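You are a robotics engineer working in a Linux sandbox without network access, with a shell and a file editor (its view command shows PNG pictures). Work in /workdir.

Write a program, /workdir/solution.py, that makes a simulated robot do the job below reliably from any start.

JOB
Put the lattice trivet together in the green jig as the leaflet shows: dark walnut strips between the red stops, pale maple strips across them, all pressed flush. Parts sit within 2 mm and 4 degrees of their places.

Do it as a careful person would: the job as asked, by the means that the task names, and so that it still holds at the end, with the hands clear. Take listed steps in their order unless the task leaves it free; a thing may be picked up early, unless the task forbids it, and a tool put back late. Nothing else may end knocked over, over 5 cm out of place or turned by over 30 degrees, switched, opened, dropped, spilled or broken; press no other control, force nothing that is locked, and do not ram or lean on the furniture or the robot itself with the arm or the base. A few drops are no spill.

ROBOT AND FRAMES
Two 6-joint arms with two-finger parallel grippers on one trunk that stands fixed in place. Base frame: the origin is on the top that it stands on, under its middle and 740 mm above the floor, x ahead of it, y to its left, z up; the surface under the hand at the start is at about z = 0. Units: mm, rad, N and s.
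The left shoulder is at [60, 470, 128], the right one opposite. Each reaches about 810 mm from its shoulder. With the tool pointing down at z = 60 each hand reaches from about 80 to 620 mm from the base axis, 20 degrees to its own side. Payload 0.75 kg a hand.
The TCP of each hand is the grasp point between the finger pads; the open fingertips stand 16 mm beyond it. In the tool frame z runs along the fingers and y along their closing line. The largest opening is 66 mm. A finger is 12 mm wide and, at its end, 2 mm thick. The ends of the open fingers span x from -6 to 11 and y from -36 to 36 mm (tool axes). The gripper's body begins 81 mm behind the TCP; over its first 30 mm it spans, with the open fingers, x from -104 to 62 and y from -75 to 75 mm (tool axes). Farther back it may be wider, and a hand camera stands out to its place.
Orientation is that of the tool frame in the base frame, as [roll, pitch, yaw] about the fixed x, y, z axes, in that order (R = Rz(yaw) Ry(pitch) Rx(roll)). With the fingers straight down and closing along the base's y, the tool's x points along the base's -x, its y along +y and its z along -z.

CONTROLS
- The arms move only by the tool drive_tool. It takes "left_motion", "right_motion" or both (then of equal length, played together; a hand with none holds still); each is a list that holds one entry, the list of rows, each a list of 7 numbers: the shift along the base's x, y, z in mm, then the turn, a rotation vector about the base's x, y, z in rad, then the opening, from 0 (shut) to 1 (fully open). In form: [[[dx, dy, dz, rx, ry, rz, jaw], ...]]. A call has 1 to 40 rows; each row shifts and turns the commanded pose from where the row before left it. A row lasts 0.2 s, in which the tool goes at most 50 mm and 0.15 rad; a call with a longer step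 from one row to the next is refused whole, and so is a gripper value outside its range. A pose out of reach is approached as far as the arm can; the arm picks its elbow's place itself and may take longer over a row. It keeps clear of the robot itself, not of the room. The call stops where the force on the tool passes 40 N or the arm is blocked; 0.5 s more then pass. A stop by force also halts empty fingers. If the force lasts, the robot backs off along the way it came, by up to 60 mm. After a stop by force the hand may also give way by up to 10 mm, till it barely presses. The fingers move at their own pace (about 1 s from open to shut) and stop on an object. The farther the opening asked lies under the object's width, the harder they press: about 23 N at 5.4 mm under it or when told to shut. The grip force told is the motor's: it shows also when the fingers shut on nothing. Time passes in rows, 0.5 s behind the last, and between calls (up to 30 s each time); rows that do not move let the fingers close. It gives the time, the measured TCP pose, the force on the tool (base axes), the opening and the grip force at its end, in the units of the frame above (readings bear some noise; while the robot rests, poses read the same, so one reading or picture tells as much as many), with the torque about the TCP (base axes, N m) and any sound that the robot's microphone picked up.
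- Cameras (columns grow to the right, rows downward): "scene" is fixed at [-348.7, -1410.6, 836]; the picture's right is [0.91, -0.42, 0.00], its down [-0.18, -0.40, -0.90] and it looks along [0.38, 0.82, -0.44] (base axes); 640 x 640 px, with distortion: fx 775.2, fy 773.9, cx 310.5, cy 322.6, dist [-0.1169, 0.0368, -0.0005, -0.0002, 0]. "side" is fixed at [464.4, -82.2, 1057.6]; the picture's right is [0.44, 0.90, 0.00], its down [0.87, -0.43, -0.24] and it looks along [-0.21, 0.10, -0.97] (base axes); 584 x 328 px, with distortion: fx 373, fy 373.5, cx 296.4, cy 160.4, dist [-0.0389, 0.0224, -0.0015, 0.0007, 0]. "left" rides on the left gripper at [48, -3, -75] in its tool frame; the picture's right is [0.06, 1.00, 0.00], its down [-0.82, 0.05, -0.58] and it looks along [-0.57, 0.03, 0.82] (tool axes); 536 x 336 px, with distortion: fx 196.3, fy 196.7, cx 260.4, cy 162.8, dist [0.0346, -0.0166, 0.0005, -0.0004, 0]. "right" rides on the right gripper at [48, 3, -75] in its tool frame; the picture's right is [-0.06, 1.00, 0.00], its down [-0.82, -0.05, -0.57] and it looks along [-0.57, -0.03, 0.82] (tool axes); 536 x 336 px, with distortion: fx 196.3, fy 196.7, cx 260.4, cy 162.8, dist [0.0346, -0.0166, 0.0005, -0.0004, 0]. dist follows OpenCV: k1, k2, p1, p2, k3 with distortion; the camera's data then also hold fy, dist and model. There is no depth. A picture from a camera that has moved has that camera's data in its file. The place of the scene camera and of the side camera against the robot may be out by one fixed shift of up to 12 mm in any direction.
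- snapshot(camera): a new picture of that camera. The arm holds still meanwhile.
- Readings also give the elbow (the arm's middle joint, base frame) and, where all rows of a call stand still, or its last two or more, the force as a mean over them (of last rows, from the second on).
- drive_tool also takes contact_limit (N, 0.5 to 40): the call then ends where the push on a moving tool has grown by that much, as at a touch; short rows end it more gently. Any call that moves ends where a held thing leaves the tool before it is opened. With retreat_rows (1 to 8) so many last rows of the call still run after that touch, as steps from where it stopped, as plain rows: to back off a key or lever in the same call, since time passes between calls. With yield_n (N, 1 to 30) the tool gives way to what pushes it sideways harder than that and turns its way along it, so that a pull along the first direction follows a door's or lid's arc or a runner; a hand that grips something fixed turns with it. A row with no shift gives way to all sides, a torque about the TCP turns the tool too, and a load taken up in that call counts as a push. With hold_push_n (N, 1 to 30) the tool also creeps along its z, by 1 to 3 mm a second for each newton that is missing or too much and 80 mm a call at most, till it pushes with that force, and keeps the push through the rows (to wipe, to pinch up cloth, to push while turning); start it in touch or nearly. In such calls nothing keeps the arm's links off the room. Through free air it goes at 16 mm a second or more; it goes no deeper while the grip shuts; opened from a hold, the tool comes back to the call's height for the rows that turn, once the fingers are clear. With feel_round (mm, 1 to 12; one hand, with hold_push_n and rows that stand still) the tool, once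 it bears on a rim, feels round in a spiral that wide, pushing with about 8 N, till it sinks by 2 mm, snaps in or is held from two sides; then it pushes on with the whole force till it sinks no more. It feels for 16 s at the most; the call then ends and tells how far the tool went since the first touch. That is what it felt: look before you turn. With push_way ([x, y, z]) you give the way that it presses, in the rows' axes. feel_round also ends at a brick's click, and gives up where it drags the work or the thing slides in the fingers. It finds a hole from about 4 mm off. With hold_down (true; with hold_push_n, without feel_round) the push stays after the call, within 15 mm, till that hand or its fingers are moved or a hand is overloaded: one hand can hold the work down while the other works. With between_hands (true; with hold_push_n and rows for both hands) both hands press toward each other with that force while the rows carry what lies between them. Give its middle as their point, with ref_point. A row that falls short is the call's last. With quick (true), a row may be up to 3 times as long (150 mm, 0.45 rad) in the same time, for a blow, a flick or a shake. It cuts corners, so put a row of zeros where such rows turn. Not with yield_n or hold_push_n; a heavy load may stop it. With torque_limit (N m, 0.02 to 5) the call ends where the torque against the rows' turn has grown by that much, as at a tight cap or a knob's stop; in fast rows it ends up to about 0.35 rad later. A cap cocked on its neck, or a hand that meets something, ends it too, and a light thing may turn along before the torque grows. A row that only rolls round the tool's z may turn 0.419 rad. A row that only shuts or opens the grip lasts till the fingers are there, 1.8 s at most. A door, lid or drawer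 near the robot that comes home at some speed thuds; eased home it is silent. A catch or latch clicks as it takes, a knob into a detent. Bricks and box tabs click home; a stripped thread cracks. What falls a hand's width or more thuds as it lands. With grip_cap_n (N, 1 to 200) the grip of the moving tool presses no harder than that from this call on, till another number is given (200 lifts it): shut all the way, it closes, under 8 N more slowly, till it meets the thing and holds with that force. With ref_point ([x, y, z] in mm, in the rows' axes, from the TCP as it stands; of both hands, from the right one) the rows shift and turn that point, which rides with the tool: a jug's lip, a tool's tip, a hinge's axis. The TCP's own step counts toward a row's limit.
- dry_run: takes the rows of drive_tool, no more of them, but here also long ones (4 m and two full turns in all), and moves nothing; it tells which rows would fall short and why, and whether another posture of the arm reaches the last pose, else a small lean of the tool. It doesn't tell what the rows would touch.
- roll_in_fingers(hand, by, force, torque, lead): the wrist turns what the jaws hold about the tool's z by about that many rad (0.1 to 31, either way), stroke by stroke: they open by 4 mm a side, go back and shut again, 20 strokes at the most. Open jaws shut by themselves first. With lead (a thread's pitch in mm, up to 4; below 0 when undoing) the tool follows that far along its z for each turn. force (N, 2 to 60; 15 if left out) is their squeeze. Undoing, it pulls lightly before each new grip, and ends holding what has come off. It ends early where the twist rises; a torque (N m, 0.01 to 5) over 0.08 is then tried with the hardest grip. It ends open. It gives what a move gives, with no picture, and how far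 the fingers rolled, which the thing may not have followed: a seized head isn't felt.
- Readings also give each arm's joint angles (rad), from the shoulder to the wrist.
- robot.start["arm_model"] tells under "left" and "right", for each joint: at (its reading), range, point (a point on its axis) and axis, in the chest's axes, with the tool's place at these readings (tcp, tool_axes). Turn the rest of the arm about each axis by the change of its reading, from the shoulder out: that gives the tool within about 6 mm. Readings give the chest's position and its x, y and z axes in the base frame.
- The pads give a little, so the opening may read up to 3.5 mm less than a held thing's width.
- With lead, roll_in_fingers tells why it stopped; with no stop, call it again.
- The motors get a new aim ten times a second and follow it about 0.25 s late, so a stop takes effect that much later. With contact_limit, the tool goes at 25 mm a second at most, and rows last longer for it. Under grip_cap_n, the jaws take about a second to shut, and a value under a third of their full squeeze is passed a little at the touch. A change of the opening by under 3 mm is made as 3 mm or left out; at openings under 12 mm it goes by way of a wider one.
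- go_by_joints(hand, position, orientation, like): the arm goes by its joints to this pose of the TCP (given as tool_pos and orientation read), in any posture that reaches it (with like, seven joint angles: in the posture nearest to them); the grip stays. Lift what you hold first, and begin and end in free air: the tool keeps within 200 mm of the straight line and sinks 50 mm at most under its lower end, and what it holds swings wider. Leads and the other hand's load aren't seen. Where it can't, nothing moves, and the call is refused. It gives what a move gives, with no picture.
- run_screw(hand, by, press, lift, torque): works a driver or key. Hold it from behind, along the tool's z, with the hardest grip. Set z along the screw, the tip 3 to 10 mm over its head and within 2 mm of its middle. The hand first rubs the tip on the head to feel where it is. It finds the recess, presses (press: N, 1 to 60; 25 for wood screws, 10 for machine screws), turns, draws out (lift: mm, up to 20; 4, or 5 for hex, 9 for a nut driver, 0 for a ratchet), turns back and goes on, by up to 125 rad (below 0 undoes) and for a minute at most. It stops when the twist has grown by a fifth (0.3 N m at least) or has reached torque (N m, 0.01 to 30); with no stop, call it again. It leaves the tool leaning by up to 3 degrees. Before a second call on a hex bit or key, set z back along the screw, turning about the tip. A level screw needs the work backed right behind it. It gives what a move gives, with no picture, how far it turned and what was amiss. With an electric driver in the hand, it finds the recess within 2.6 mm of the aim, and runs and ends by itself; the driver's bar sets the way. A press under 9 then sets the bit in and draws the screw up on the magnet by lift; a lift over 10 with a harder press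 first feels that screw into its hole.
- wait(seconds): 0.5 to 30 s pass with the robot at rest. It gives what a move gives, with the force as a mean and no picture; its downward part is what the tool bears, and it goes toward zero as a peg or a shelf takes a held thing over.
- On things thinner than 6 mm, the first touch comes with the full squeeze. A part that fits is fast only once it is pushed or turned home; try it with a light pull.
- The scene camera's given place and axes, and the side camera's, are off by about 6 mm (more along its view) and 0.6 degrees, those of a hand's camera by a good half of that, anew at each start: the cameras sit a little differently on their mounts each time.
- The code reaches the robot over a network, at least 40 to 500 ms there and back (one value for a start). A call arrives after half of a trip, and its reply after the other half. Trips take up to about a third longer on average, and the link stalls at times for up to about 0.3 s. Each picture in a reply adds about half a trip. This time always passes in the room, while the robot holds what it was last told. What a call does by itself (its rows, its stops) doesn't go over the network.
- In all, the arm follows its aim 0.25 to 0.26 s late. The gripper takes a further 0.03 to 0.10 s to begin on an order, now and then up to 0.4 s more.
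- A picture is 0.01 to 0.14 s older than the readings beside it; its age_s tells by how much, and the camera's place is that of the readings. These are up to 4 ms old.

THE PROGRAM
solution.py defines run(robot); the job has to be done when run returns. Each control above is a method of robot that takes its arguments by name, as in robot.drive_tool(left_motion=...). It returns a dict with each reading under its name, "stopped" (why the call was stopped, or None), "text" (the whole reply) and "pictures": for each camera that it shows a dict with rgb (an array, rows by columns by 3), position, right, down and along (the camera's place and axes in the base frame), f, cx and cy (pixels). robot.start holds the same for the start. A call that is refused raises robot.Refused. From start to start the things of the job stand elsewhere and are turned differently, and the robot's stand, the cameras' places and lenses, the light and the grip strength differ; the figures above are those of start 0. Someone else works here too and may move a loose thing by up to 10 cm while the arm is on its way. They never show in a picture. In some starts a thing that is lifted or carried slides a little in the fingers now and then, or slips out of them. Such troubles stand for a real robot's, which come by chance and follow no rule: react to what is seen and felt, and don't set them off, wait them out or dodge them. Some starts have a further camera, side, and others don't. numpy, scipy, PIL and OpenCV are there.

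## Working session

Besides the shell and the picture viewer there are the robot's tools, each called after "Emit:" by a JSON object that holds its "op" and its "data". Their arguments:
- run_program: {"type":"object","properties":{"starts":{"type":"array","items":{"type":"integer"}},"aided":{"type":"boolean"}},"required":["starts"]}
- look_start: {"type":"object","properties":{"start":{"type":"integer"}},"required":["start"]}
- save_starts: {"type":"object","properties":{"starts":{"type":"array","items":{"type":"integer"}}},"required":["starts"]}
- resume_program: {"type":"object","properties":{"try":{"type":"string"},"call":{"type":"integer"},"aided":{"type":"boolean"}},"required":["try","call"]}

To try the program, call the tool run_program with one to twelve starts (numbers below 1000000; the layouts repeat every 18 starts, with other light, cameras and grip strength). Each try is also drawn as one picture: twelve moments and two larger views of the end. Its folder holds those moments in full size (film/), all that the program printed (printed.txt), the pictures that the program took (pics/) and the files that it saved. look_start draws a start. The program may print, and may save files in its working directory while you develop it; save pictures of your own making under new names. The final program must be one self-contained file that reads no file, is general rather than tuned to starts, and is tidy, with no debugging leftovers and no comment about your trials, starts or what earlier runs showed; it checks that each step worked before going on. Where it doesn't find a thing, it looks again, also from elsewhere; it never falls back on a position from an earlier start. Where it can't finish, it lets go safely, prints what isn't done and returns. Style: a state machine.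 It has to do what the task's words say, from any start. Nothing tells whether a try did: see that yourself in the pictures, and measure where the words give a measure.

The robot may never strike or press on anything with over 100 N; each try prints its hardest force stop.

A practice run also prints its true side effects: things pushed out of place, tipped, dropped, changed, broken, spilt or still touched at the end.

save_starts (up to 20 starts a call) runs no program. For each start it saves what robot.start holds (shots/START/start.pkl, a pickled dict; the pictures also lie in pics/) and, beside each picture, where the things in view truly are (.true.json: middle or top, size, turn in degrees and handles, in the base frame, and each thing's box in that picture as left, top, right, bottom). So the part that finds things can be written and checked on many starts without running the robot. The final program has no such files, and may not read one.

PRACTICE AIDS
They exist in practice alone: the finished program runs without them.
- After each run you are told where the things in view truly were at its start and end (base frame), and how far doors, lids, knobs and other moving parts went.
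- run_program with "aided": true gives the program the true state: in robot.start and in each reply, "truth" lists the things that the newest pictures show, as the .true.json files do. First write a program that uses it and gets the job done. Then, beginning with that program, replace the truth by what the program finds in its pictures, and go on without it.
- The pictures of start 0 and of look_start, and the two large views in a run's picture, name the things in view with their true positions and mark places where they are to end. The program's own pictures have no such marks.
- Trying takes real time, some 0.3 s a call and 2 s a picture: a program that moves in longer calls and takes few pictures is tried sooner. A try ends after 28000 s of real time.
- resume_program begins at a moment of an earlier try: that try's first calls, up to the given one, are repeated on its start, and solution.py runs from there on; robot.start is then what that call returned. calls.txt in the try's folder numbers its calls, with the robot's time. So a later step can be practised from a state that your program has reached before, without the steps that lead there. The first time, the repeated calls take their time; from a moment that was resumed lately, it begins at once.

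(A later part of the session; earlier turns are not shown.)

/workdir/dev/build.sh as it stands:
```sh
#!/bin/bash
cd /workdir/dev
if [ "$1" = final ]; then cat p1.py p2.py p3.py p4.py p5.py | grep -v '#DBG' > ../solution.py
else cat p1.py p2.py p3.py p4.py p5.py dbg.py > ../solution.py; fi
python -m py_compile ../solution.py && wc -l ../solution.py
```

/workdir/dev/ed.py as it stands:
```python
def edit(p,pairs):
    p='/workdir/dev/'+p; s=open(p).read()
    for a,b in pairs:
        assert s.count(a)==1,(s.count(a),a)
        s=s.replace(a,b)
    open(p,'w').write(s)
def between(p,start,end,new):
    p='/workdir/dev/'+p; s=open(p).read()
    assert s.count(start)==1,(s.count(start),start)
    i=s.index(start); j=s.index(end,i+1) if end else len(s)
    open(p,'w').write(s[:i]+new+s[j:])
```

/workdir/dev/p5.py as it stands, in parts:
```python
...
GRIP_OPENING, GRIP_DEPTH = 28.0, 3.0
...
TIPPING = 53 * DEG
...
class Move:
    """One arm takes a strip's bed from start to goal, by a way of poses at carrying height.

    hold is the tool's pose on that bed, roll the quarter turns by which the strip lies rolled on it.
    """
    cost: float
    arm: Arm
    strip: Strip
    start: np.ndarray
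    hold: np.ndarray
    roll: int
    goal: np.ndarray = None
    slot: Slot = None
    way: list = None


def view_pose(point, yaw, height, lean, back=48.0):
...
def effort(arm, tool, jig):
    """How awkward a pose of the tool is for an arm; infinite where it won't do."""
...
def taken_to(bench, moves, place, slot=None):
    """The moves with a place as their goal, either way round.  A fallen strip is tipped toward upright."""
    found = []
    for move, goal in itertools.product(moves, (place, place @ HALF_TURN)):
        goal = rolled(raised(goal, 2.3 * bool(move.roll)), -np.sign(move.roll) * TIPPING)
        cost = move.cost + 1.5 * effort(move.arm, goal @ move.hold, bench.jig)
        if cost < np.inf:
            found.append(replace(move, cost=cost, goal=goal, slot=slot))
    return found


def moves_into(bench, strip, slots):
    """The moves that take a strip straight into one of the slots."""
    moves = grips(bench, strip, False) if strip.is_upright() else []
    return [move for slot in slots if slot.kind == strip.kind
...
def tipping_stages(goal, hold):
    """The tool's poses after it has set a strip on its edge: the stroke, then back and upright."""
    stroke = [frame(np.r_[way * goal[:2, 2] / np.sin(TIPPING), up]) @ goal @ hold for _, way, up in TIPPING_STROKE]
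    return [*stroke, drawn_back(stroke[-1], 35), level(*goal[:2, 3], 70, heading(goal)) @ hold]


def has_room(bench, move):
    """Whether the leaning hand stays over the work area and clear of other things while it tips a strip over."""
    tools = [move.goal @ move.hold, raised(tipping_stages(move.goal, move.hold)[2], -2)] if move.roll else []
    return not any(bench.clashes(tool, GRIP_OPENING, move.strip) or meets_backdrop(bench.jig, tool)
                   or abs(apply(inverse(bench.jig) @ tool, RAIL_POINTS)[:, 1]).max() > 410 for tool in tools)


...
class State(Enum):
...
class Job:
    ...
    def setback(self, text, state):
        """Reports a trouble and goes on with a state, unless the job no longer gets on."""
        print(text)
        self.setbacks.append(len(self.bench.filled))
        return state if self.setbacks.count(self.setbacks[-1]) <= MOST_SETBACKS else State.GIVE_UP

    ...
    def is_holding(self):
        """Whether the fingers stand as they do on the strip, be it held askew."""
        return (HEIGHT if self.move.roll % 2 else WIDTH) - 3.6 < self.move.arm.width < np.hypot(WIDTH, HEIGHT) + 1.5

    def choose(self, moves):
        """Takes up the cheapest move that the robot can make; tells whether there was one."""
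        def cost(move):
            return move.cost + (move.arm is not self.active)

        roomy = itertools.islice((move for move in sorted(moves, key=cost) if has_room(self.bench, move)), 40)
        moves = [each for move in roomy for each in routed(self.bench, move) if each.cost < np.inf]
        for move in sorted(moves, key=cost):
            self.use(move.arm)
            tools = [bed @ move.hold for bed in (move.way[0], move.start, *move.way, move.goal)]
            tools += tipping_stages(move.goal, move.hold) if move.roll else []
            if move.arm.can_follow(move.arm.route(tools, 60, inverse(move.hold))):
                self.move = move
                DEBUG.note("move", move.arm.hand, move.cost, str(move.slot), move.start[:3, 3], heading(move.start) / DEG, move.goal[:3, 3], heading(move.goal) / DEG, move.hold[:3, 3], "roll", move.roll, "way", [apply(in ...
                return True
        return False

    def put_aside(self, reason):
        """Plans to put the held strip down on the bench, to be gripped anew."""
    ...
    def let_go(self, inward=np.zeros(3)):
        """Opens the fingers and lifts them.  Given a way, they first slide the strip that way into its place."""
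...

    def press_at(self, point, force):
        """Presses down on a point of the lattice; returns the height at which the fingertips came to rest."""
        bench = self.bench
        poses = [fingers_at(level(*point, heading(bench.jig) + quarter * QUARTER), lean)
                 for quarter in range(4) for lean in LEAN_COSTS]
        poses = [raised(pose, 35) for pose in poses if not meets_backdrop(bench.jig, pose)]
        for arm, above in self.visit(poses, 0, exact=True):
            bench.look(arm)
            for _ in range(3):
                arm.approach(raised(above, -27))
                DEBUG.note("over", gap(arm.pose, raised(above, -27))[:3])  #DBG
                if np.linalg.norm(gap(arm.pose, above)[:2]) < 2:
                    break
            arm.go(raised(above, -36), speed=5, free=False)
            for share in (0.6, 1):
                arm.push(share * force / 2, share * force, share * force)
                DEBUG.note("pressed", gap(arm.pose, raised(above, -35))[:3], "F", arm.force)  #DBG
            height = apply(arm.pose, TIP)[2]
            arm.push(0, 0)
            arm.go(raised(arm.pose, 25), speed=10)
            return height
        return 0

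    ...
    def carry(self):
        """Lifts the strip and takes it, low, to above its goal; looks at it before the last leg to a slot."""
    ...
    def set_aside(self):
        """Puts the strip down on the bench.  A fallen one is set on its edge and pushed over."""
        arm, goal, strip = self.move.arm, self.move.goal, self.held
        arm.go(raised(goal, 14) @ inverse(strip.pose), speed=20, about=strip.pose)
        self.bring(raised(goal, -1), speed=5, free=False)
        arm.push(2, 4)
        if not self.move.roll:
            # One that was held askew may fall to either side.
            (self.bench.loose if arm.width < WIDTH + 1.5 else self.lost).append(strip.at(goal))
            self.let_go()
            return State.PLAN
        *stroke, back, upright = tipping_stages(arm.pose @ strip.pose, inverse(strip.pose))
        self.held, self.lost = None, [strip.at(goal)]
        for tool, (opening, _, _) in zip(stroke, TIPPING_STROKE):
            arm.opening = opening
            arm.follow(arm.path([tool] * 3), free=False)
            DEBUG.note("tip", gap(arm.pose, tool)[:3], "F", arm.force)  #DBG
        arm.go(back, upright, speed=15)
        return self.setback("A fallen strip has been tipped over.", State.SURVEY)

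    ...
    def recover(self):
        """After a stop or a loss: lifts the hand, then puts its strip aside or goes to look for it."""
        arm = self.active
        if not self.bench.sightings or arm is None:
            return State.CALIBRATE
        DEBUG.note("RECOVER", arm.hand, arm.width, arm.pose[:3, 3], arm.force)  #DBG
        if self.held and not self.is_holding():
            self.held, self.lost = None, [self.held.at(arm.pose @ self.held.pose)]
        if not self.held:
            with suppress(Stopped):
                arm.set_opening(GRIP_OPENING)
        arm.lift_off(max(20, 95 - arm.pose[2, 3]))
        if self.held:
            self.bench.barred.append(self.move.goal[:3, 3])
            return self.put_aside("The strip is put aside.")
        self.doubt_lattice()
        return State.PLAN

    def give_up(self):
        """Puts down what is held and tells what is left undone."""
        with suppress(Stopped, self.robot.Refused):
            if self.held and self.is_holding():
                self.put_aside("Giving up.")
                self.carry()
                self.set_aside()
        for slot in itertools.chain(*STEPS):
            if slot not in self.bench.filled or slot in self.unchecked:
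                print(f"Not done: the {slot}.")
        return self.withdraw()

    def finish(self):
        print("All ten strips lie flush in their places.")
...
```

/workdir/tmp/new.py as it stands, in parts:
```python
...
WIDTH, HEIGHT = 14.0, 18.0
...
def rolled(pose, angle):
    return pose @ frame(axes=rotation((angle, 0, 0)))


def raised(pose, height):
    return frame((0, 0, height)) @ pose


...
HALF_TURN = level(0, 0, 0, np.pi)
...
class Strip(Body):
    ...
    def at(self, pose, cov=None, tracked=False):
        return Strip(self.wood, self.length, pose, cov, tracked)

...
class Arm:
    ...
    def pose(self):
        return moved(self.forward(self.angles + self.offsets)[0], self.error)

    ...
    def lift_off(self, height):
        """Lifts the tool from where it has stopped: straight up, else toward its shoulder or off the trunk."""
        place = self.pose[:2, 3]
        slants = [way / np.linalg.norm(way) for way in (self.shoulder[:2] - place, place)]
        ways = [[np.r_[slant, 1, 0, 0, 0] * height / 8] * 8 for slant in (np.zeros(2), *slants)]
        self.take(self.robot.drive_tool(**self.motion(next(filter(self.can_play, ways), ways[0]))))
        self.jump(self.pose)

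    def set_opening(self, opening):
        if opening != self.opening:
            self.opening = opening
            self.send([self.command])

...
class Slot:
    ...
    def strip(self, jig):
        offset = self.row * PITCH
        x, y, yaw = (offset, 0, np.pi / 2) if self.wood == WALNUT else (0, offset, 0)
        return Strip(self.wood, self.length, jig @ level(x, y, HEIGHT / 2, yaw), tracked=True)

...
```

```bash
cd /workdir; python - <<'E'
exec(open('/workdir/dev/ed.py').read())
edit('p5.py',[
('''    hold is the tool's pose on that bed, roll the quarter turns by which the strip lies rolled on it.
    """''',
'''    hold is the tool's pose on that bed, roll the quarter turns by which the strip lies rolled on it;
    tips tells whether it is tipped over at the goal.
    """'''),
('''    slot: Slot = None
    way: list = None
''','''    slot: Slot = None
    tips: bool = False
    way: list = None
'''),
('''    """The moves with a place as their goal, either way round.  A fallen strip is tipped toward upright."""
    found = []
    for move, goal in itertools.product(moves, (place, place @ HALF_TURN)):
        goal = rolled(raised(goal, 2.3 * bool(move.roll)), -np.sign(move.roll) * TIPPING)
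        cost = move.cost + 1.5 * effort(move.arm, goal @ move.hold, bench.jig)
        if cost < np.inf:
            found.append(replace(move, cost=cost, goal=goal, slot=slot))
    return found
''','''    """The moves with a place as their goal, either way round.

    A fallen strip is tipped toward upright there or, as a last resort, put down as it lay.
    """
    found = []
    for move, end in itertools.product(moves, (place, place @ HALF_TURN)):
        options = [(rolled(raised(end, 2.3), -np.sign(move.roll) * TIPPING), True, 0), (end, False, 25)]
        for goal, tips, extra in options if move.roll else [(end, False, 0)]:
            cost = move.cost + extra + 1.5 * effort(move.arm, goal @ move.hold, bench.jig)
            if cost < np.inf:
                found.append(replace(move, cost=cost, goal=goal, slot=slot, tips=tips))
    return found
'''),
('''-2)] if move.roll else []
    return not any''','''-2)] if move.tips else []
    return not any'''),
('''tools += tipping_stages(move.goal, move.hold) if move.roll else []''','''tools += tipping_stages(move.goal, move.hold) if move.tips else []'''),
('''        if not self.move.roll:
            # One that was held askew may fall to either side.
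            (self.bench.loose if arm.width < WIDTH + 1.5 else self.lost).append(strip.at(goal))
            self.let_go()
            return State.PLAN
''','''        if not self.move.tips:
            upright = not self.move.roll and arm.width < WIDTH + 1.5
            (self.bench.loose if upright else self.lost).append(strip.at(goal))
            self.let_go()
            return State.PLAN if upright else self.setback("A fallen strip has been put aside.", State.PLAN)
'''),
('''        if not self.held:
            with suppress(Stopped):
                arm.set_opening(GRIP_OPENING)
        arm.lift_off(max(20, 95 - arm.pose[2, 3]))
        if self.held:
''','''        self.come_free()
        if self.held:
'''),
('''    def press_at(self, point, force):''',
'''    def come_free(self):
        """Lifts the active hand from wherever it has stopped.  Unless it holds a strip, it opens first."""
        arm = self.active
        with suppress(Stopped):
            if not self.held:
                arm.set_opening(GRIP_OPENING)
        arm.lift_off(max(20, 95 - arm.pose[2, 3]))

    def press_at(self, point, force):'''),
('''            if self.held and self.is_holding():
                self.put_aside("Giving up.")
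                self.carry()
                self.set_aside()
        for slot''','''            if self.held and self.is_holding():
                self.come_free()
                self.put_aside("Giving up.")
                self.carry()
                self.set_aside()
        self.held = None
        with suppress(Stopped, self.robot.Refused):
            if self.active:
                self.come_free()
        for slot'''),
])
E
dev/build.sh; OMP_NUM_THREADS=1 python dev/t62.py 46 52
```

```text
2044 ../solution.py
46 5 [-105.0, -100.0] [(639, 40, 48, np.float64(12.3), 1.0), (1044, 40, 47, np.float64(12.3), 1.2)]
47 0 [31.0, -15.0] [(206, 2, 0, inf, 0.3), (372, 40, 53, np.float64(34.2), 0.8)]
48 1 [-1.0, 6.0] [(532, 12, 16, np.float64(16.5), 0.7), (1035, 40, 57, np.float64(16.5), 1.2)]
49 0 [-1.0, -48.0] [(276, 11, 17, np.float64(11.3), 0.5), (519, 40, 76, np.float64(19.9), 0.8)]
50 7 [47.0, 21.0] [(1310, 40, 59, np.float64(9.8), 1.1), (2299, 40, 61, np.float64(9.8), 1.4)]
51 3 [-59.0, -108.0] [(293, 17, 4, np.float64(12.4), 0.6), (445, 40, 58, np.float64(12.4), 1.0)]
```

Emit:
{"op": "resume_program", "data": {"try": "039_start412", "call": 333, "aided": true}}

```text
start 412: the program ran to its end; ended at 912 s after 192 calls; force stops 0; side effects: none; picture: runs/047_start412/film.png
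truly, at the start (base frame, mm): long walnut strip middle [317.0, 37.0, 9.0], turned 8.0 degrees; long walnut strip middle [380.0, 133.0, 9.0], turned 3.0 degrees; long walnut strip middle [355.0, 185.0, 9.0], turned -3.0 degrees; short walnut strip middle [292.0, 87.0, 9.0], turned 2.0 degrees; short walnut strip middle [284.0, 255.0, 9.0], turned 15.0 degrees; long maple strip middle [348.0, -288.0, 9.0], turned 1.0 degrees; long maple strip middle [475.0, -381.0, 9.0], turned 2.0 degrees; long maple strip middle [348.0, -434.0, 9.0], turned 11.0 degrees; short maple strip middle [302.0, -337.0, 9.0], turned -2.0 degrees; short maple strip middle [486.0, -545.0, 9.0], turned 7.0 degrees; leaflet middle [623.0, -55.0, 133.0], turned -92.0 degrees; buffing cloth middle [390.0, 415.0, 21.0], its own corners [[401.0, 412.0, 1.0], [413.0, 489.0, 1.0], [317.0, 429.0, 1.0], [355.0, 295.0, 10.0]], 19% lying open
truly, at the end (base frame, mm): long walnut strip middle [329.0, -120.0, 21.0], turned 90.0 degrees; long walnut strip middle [371.0, -120.0, 21.0], turned -90.0 degrees; long walnut strip middle [413.0, -120.0, 21.0], turned -90.0 degrees; short walnut strip middle [287.0, -120.0, 21.0], turned 90.0 degrees; short walnut strip middle [455.0, -120.0, 21.0], turned -90.0 degrees; long maple strip middle [348.0, -288.0, 9.0], turned 1.0 degrees; long maple strip middle [475.0, -381.0, 9.0], turned 2.0 degrees; long maple strip middle [348.0, -434.0, 9.0], turned 11.0 degrees; short maple strip middle [302.0, -337.0, 9.0], turned -2.0 degrees; short maple strip middle [486.0, -545.0, 9.0], turned 7.0 degrees; buffing cloth middle [390.0, 415.0, 21.0], its own corners [[401.0, 412.0, 1.0], [413.0, 489.0, 1.0], [317.0, 429.0, 1.0], [355.0, 295.0, 10.0]], 19% lying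 open; cork rubbing block middle [516.0, 760.0, 25.0], turned -70.0 degrees; tread board middle [246.0, -836.0, 9.0], turned -1.0 degrees
A fallen strip has been tipped over.
All ten strips lie flush in their places.
```

```bash
cd /workdir; grep -v "^      " runs/047*/log.txt | cut -c1-200 | sed -n 10,90p
```

```text
== SURVEY t=593.3 pic=10
== PLAN t=687.0 pic=22
   dry: right hand would fall short: row 32 (row 32: the arm would meet the robot's body; short by 32.0 mm and 0.0 rad; another posture of the arm reaches the last pose)
   dry: right hand would fall short: row 28, 29, 30, 31, 32, 33, 34 (row 28: the arm would meet the robot's body; short by 3.0 mm and 0.035 rad; another posture of the arm reaches the last pose)
   move right 11.6 None [ 232.7 -106.7   13.9] -137.5 [ 210.  -181.8   11.3] 89.2 [-18.    0.   15.5] roll 1 way [[-138.0, 15.0], [-160.0, -60.0]]
== GRIP t=687.0 pic=22
   grip [ 232.1 -108.3   14.4] [ -3.1  -8.4 -77.3   0.4   0.5   0.8]
   grip [ 232.3 -108.2   15.5] [  1.9   0.4 -23.4   0.2  -0.6  -0.4]
   width 17.1 [-0.6  0.7  0.1 -0.2  0.4  0.6]
== CARRY t=711.9 pic=24
== SET_ASIDE t=721.6 pic=24
   tip [3.5 0.7 3.5] F [ 3.8 -4.3  7.9]
   tip [4.5 0.6 3.9] F [ 4.4 -2.3  7. ]
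   tip [-1.8  3.9  1.9] F [ 0.7  0.4 -4. ]
A fallen strip has been tipped over.
== SURVEY t=740.4 pic=24
== PLAN t=760.6 pic=27
== CHECK t=760.6 pic=27
   check long walnut strip in row +1 [-0.2  0.2 -0.2 -0.2 -0.1 -0.3]
   check long walnut strip in row -1 [-0.3  0.2 -0.1 -0.3 -0.  -0.4]
   check long walnut strip in row +0 [ 0.   0.4 -0.4  0.   0.1 -0.5]
== PLAN t=765.9 pic=28
   move right 1.5 short walnut strip in row -2 [ 195.9 -179.     9.5] 90.0 [ 286.9 -122.9   21. ] 89.2 [-18.    0.   13.5] roll 0 way [[-174.0, -57.0], [-84.0, 0.0]]
== GRIP t=765.9 pic=28
   grip [ 196.  -178.5    8.3] [  0.3  17.6 -84.5  -0.8  -0.2  -0.2]
   grip [ 196.9 -178.2    8.3] [  0.4   1.4 -22.7  -0.5  -0.4   0.2]
   width 13.2 [-0.6 -0.   0.4  0.3  0.1 -0.1]
== CARRY t=783.3 pic=30
   inhand [-0.7 -0.   0.2 -0.2 -0.5  0.1]
== SEAT t=788.3 pic=31
   inhand [ 0.1 -0.  -0.2  0.2  0.   0. ]
   hover [-0.7  0.4 -0.3 -0.7  0.8 -0.7]
   hover [ 0.9 -0.7  0.6  0.9  0.   0.2]
   hover [-0.  -0.3  0.9 -0.  -0.7  0.7]
   hover [-0.1  0.1  0.6 -0.1 -0.   0.3]
   level 0 [ 0.6 -0.   0.1  0.6 -0.   0.2] F [0.6 1.5 2.2]
   pushed [ 0.7 -0.  -0.2  0.7 -0.1  0.1] F [1.2 0.7 7.9]
   inhand [ 0.2 -0.1  0.1 -0.   0.3  0. ]
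   down 3 [-0.7  0.7 -0.4 -0.7  0.8 -0.6] F [1.2 0.7 7.9]
   tipz 17.5 width 28.2
   slid 5 [9.4 1.3 0.4] F [-7.2 -5.5  0.1]
== PRESS t=811.5 pic=33
== CHECK t=811.5 pic=33
   check short walnut strip in row -2 [-0.4 -0.6 -1.8 -0.4 -0.6 -0.3]
== PLAN t=813.4 pic=34
   move left 10.4 None [290.1 250.8   5.6] 14.3 [213.6  58.2   9. ] -90.8 [-18.    0.   13.5] roll 0 way [[-86.0, 374.0], [-160.0, 180.0]]
== GRIP t=819.8 pic=34
   grip [286.9 253.9   6. ] [ 16.1   8.8 -77.8   0.3   0.   -0.4]
   grip [286.4 255.1   7.5] [ -1.    0.4 -22.5  -0.3  -0.1  -0.2]
   width 13.2 [-0.6 -0.7  0.7 -0.2  0.1 -0.1]
== CARRY t=828.9 pic=36
== SET_ASIDE t=837.6 pic=36
== PLAN t=846.5 pic=36
   move right 5.5 short walnut strip in row +2 [213.6  58.2   9. ] 89.2 [ 454.9 -125.4   21. ] 89.2 [-20.9   0.   13.8] roll 0 way [[-160.0, 180.0], [-160.0, -198.0], [84.0, -198.0], [84.0, 0.0]]
== GRIP t=852.4 pic=36
   grip [214.5  57.2   6.1] [  4.   31.7 -68.6   2.   -1.   -0.4]
   grip [216.2  57.7   9.3] [  1.3   3.9 -21.3  -1.4   0.3  -0.5]
   width 13.2 [ 1.1 -2.2 -0.7 -0.4 -0.   0.1]
== CARRY t=863.3 pic=38
   inhand [ 1.6 -0.1 -0.8  0.1  0.3  0.5]
== SEAT t=877.1 pic=39
   inhand [-0.4  0.   0.5 -0.6 -0.1  0.1]
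   hover [ 0.2  1.5 -1.4  0.2  1.  -1.4]
   hover [ 1.4  0.5 -0.2  1.4  0.4  0.1]
   hover [ 0.1 -0.7  1.5  0.1 -1.2  1.5]
   hover [-0.3 -0.3 -0.3 -0.3 -0.6 -0.3]
   level 0 [0.9 0.4 1.6 0.9 0.5 2.4] F [-2.1 -1.4  3.5]
   pushed [ 0.8  0.7 -0.7  0.8  0.3  0.2] F [2.5 1.6 5.3]
   inhand [ 0.3 -0.   0.  -0.   0.  -0.1]
   down 3 [-0.4  0.5 -1.  -0.4  0.5  0.1] F [2.5 1.6 5.3]
   tipz 18.4 width 28.2
   slid 5 [-9.2 -0.2  3.6] F [ 7.4  5.5 -1.5]
== PRESS t=900.3 pic=41
== CHECK t=900.3 pic=41
   check long walnut strip in row -1 [-0.3  0.1 -0.9 -0.3 -0.1  0.1]
   check short walnut strip in row -2 [-0.  -0.5 -0.5 -0.  -0.5 -0.5]
   check long walnut strip in row +1 [-0.2 -0.4 -1.5 -0.2 -0.   0.5]
   check long walnut strip in row +0 [-1.  -0.  -2.  -1.  -0.3  1.1]
   check short walnut strip in row +2 None
== PLAN t=902.7 pic=42
== CHECK t=902.7 pic=42
```

View /workdir/runs/047_start412/film.png

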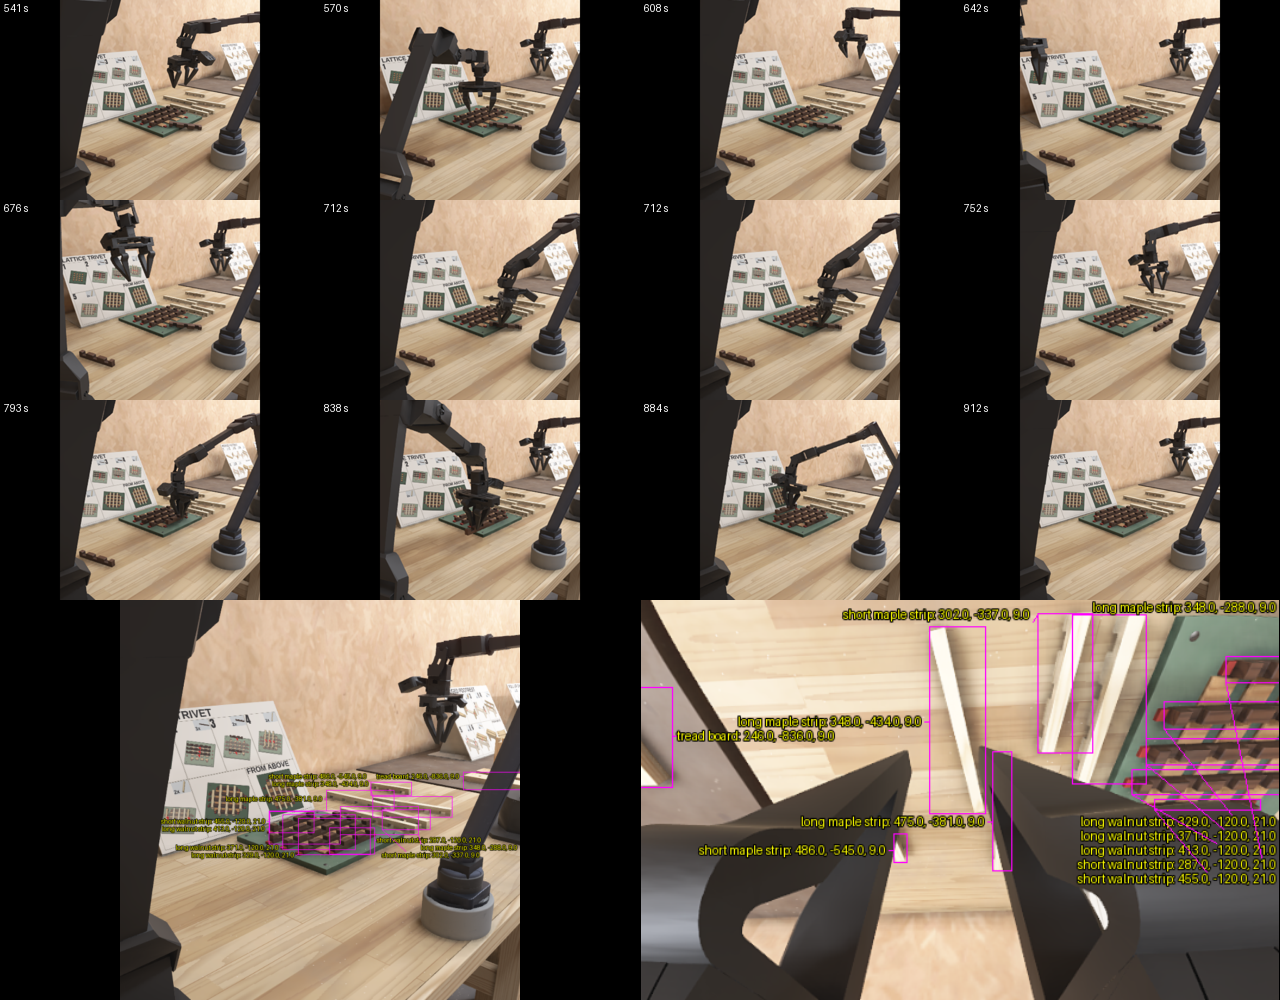

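```bash
cd /workdir; sed -i 's/^RESUME = .*/RESUME = None/' dev/dbg.py; dev/build.sh; mkdir -p dev/v47; cp dev/p?.py dev/v47/
```

```text
2044 ../solution.py
```

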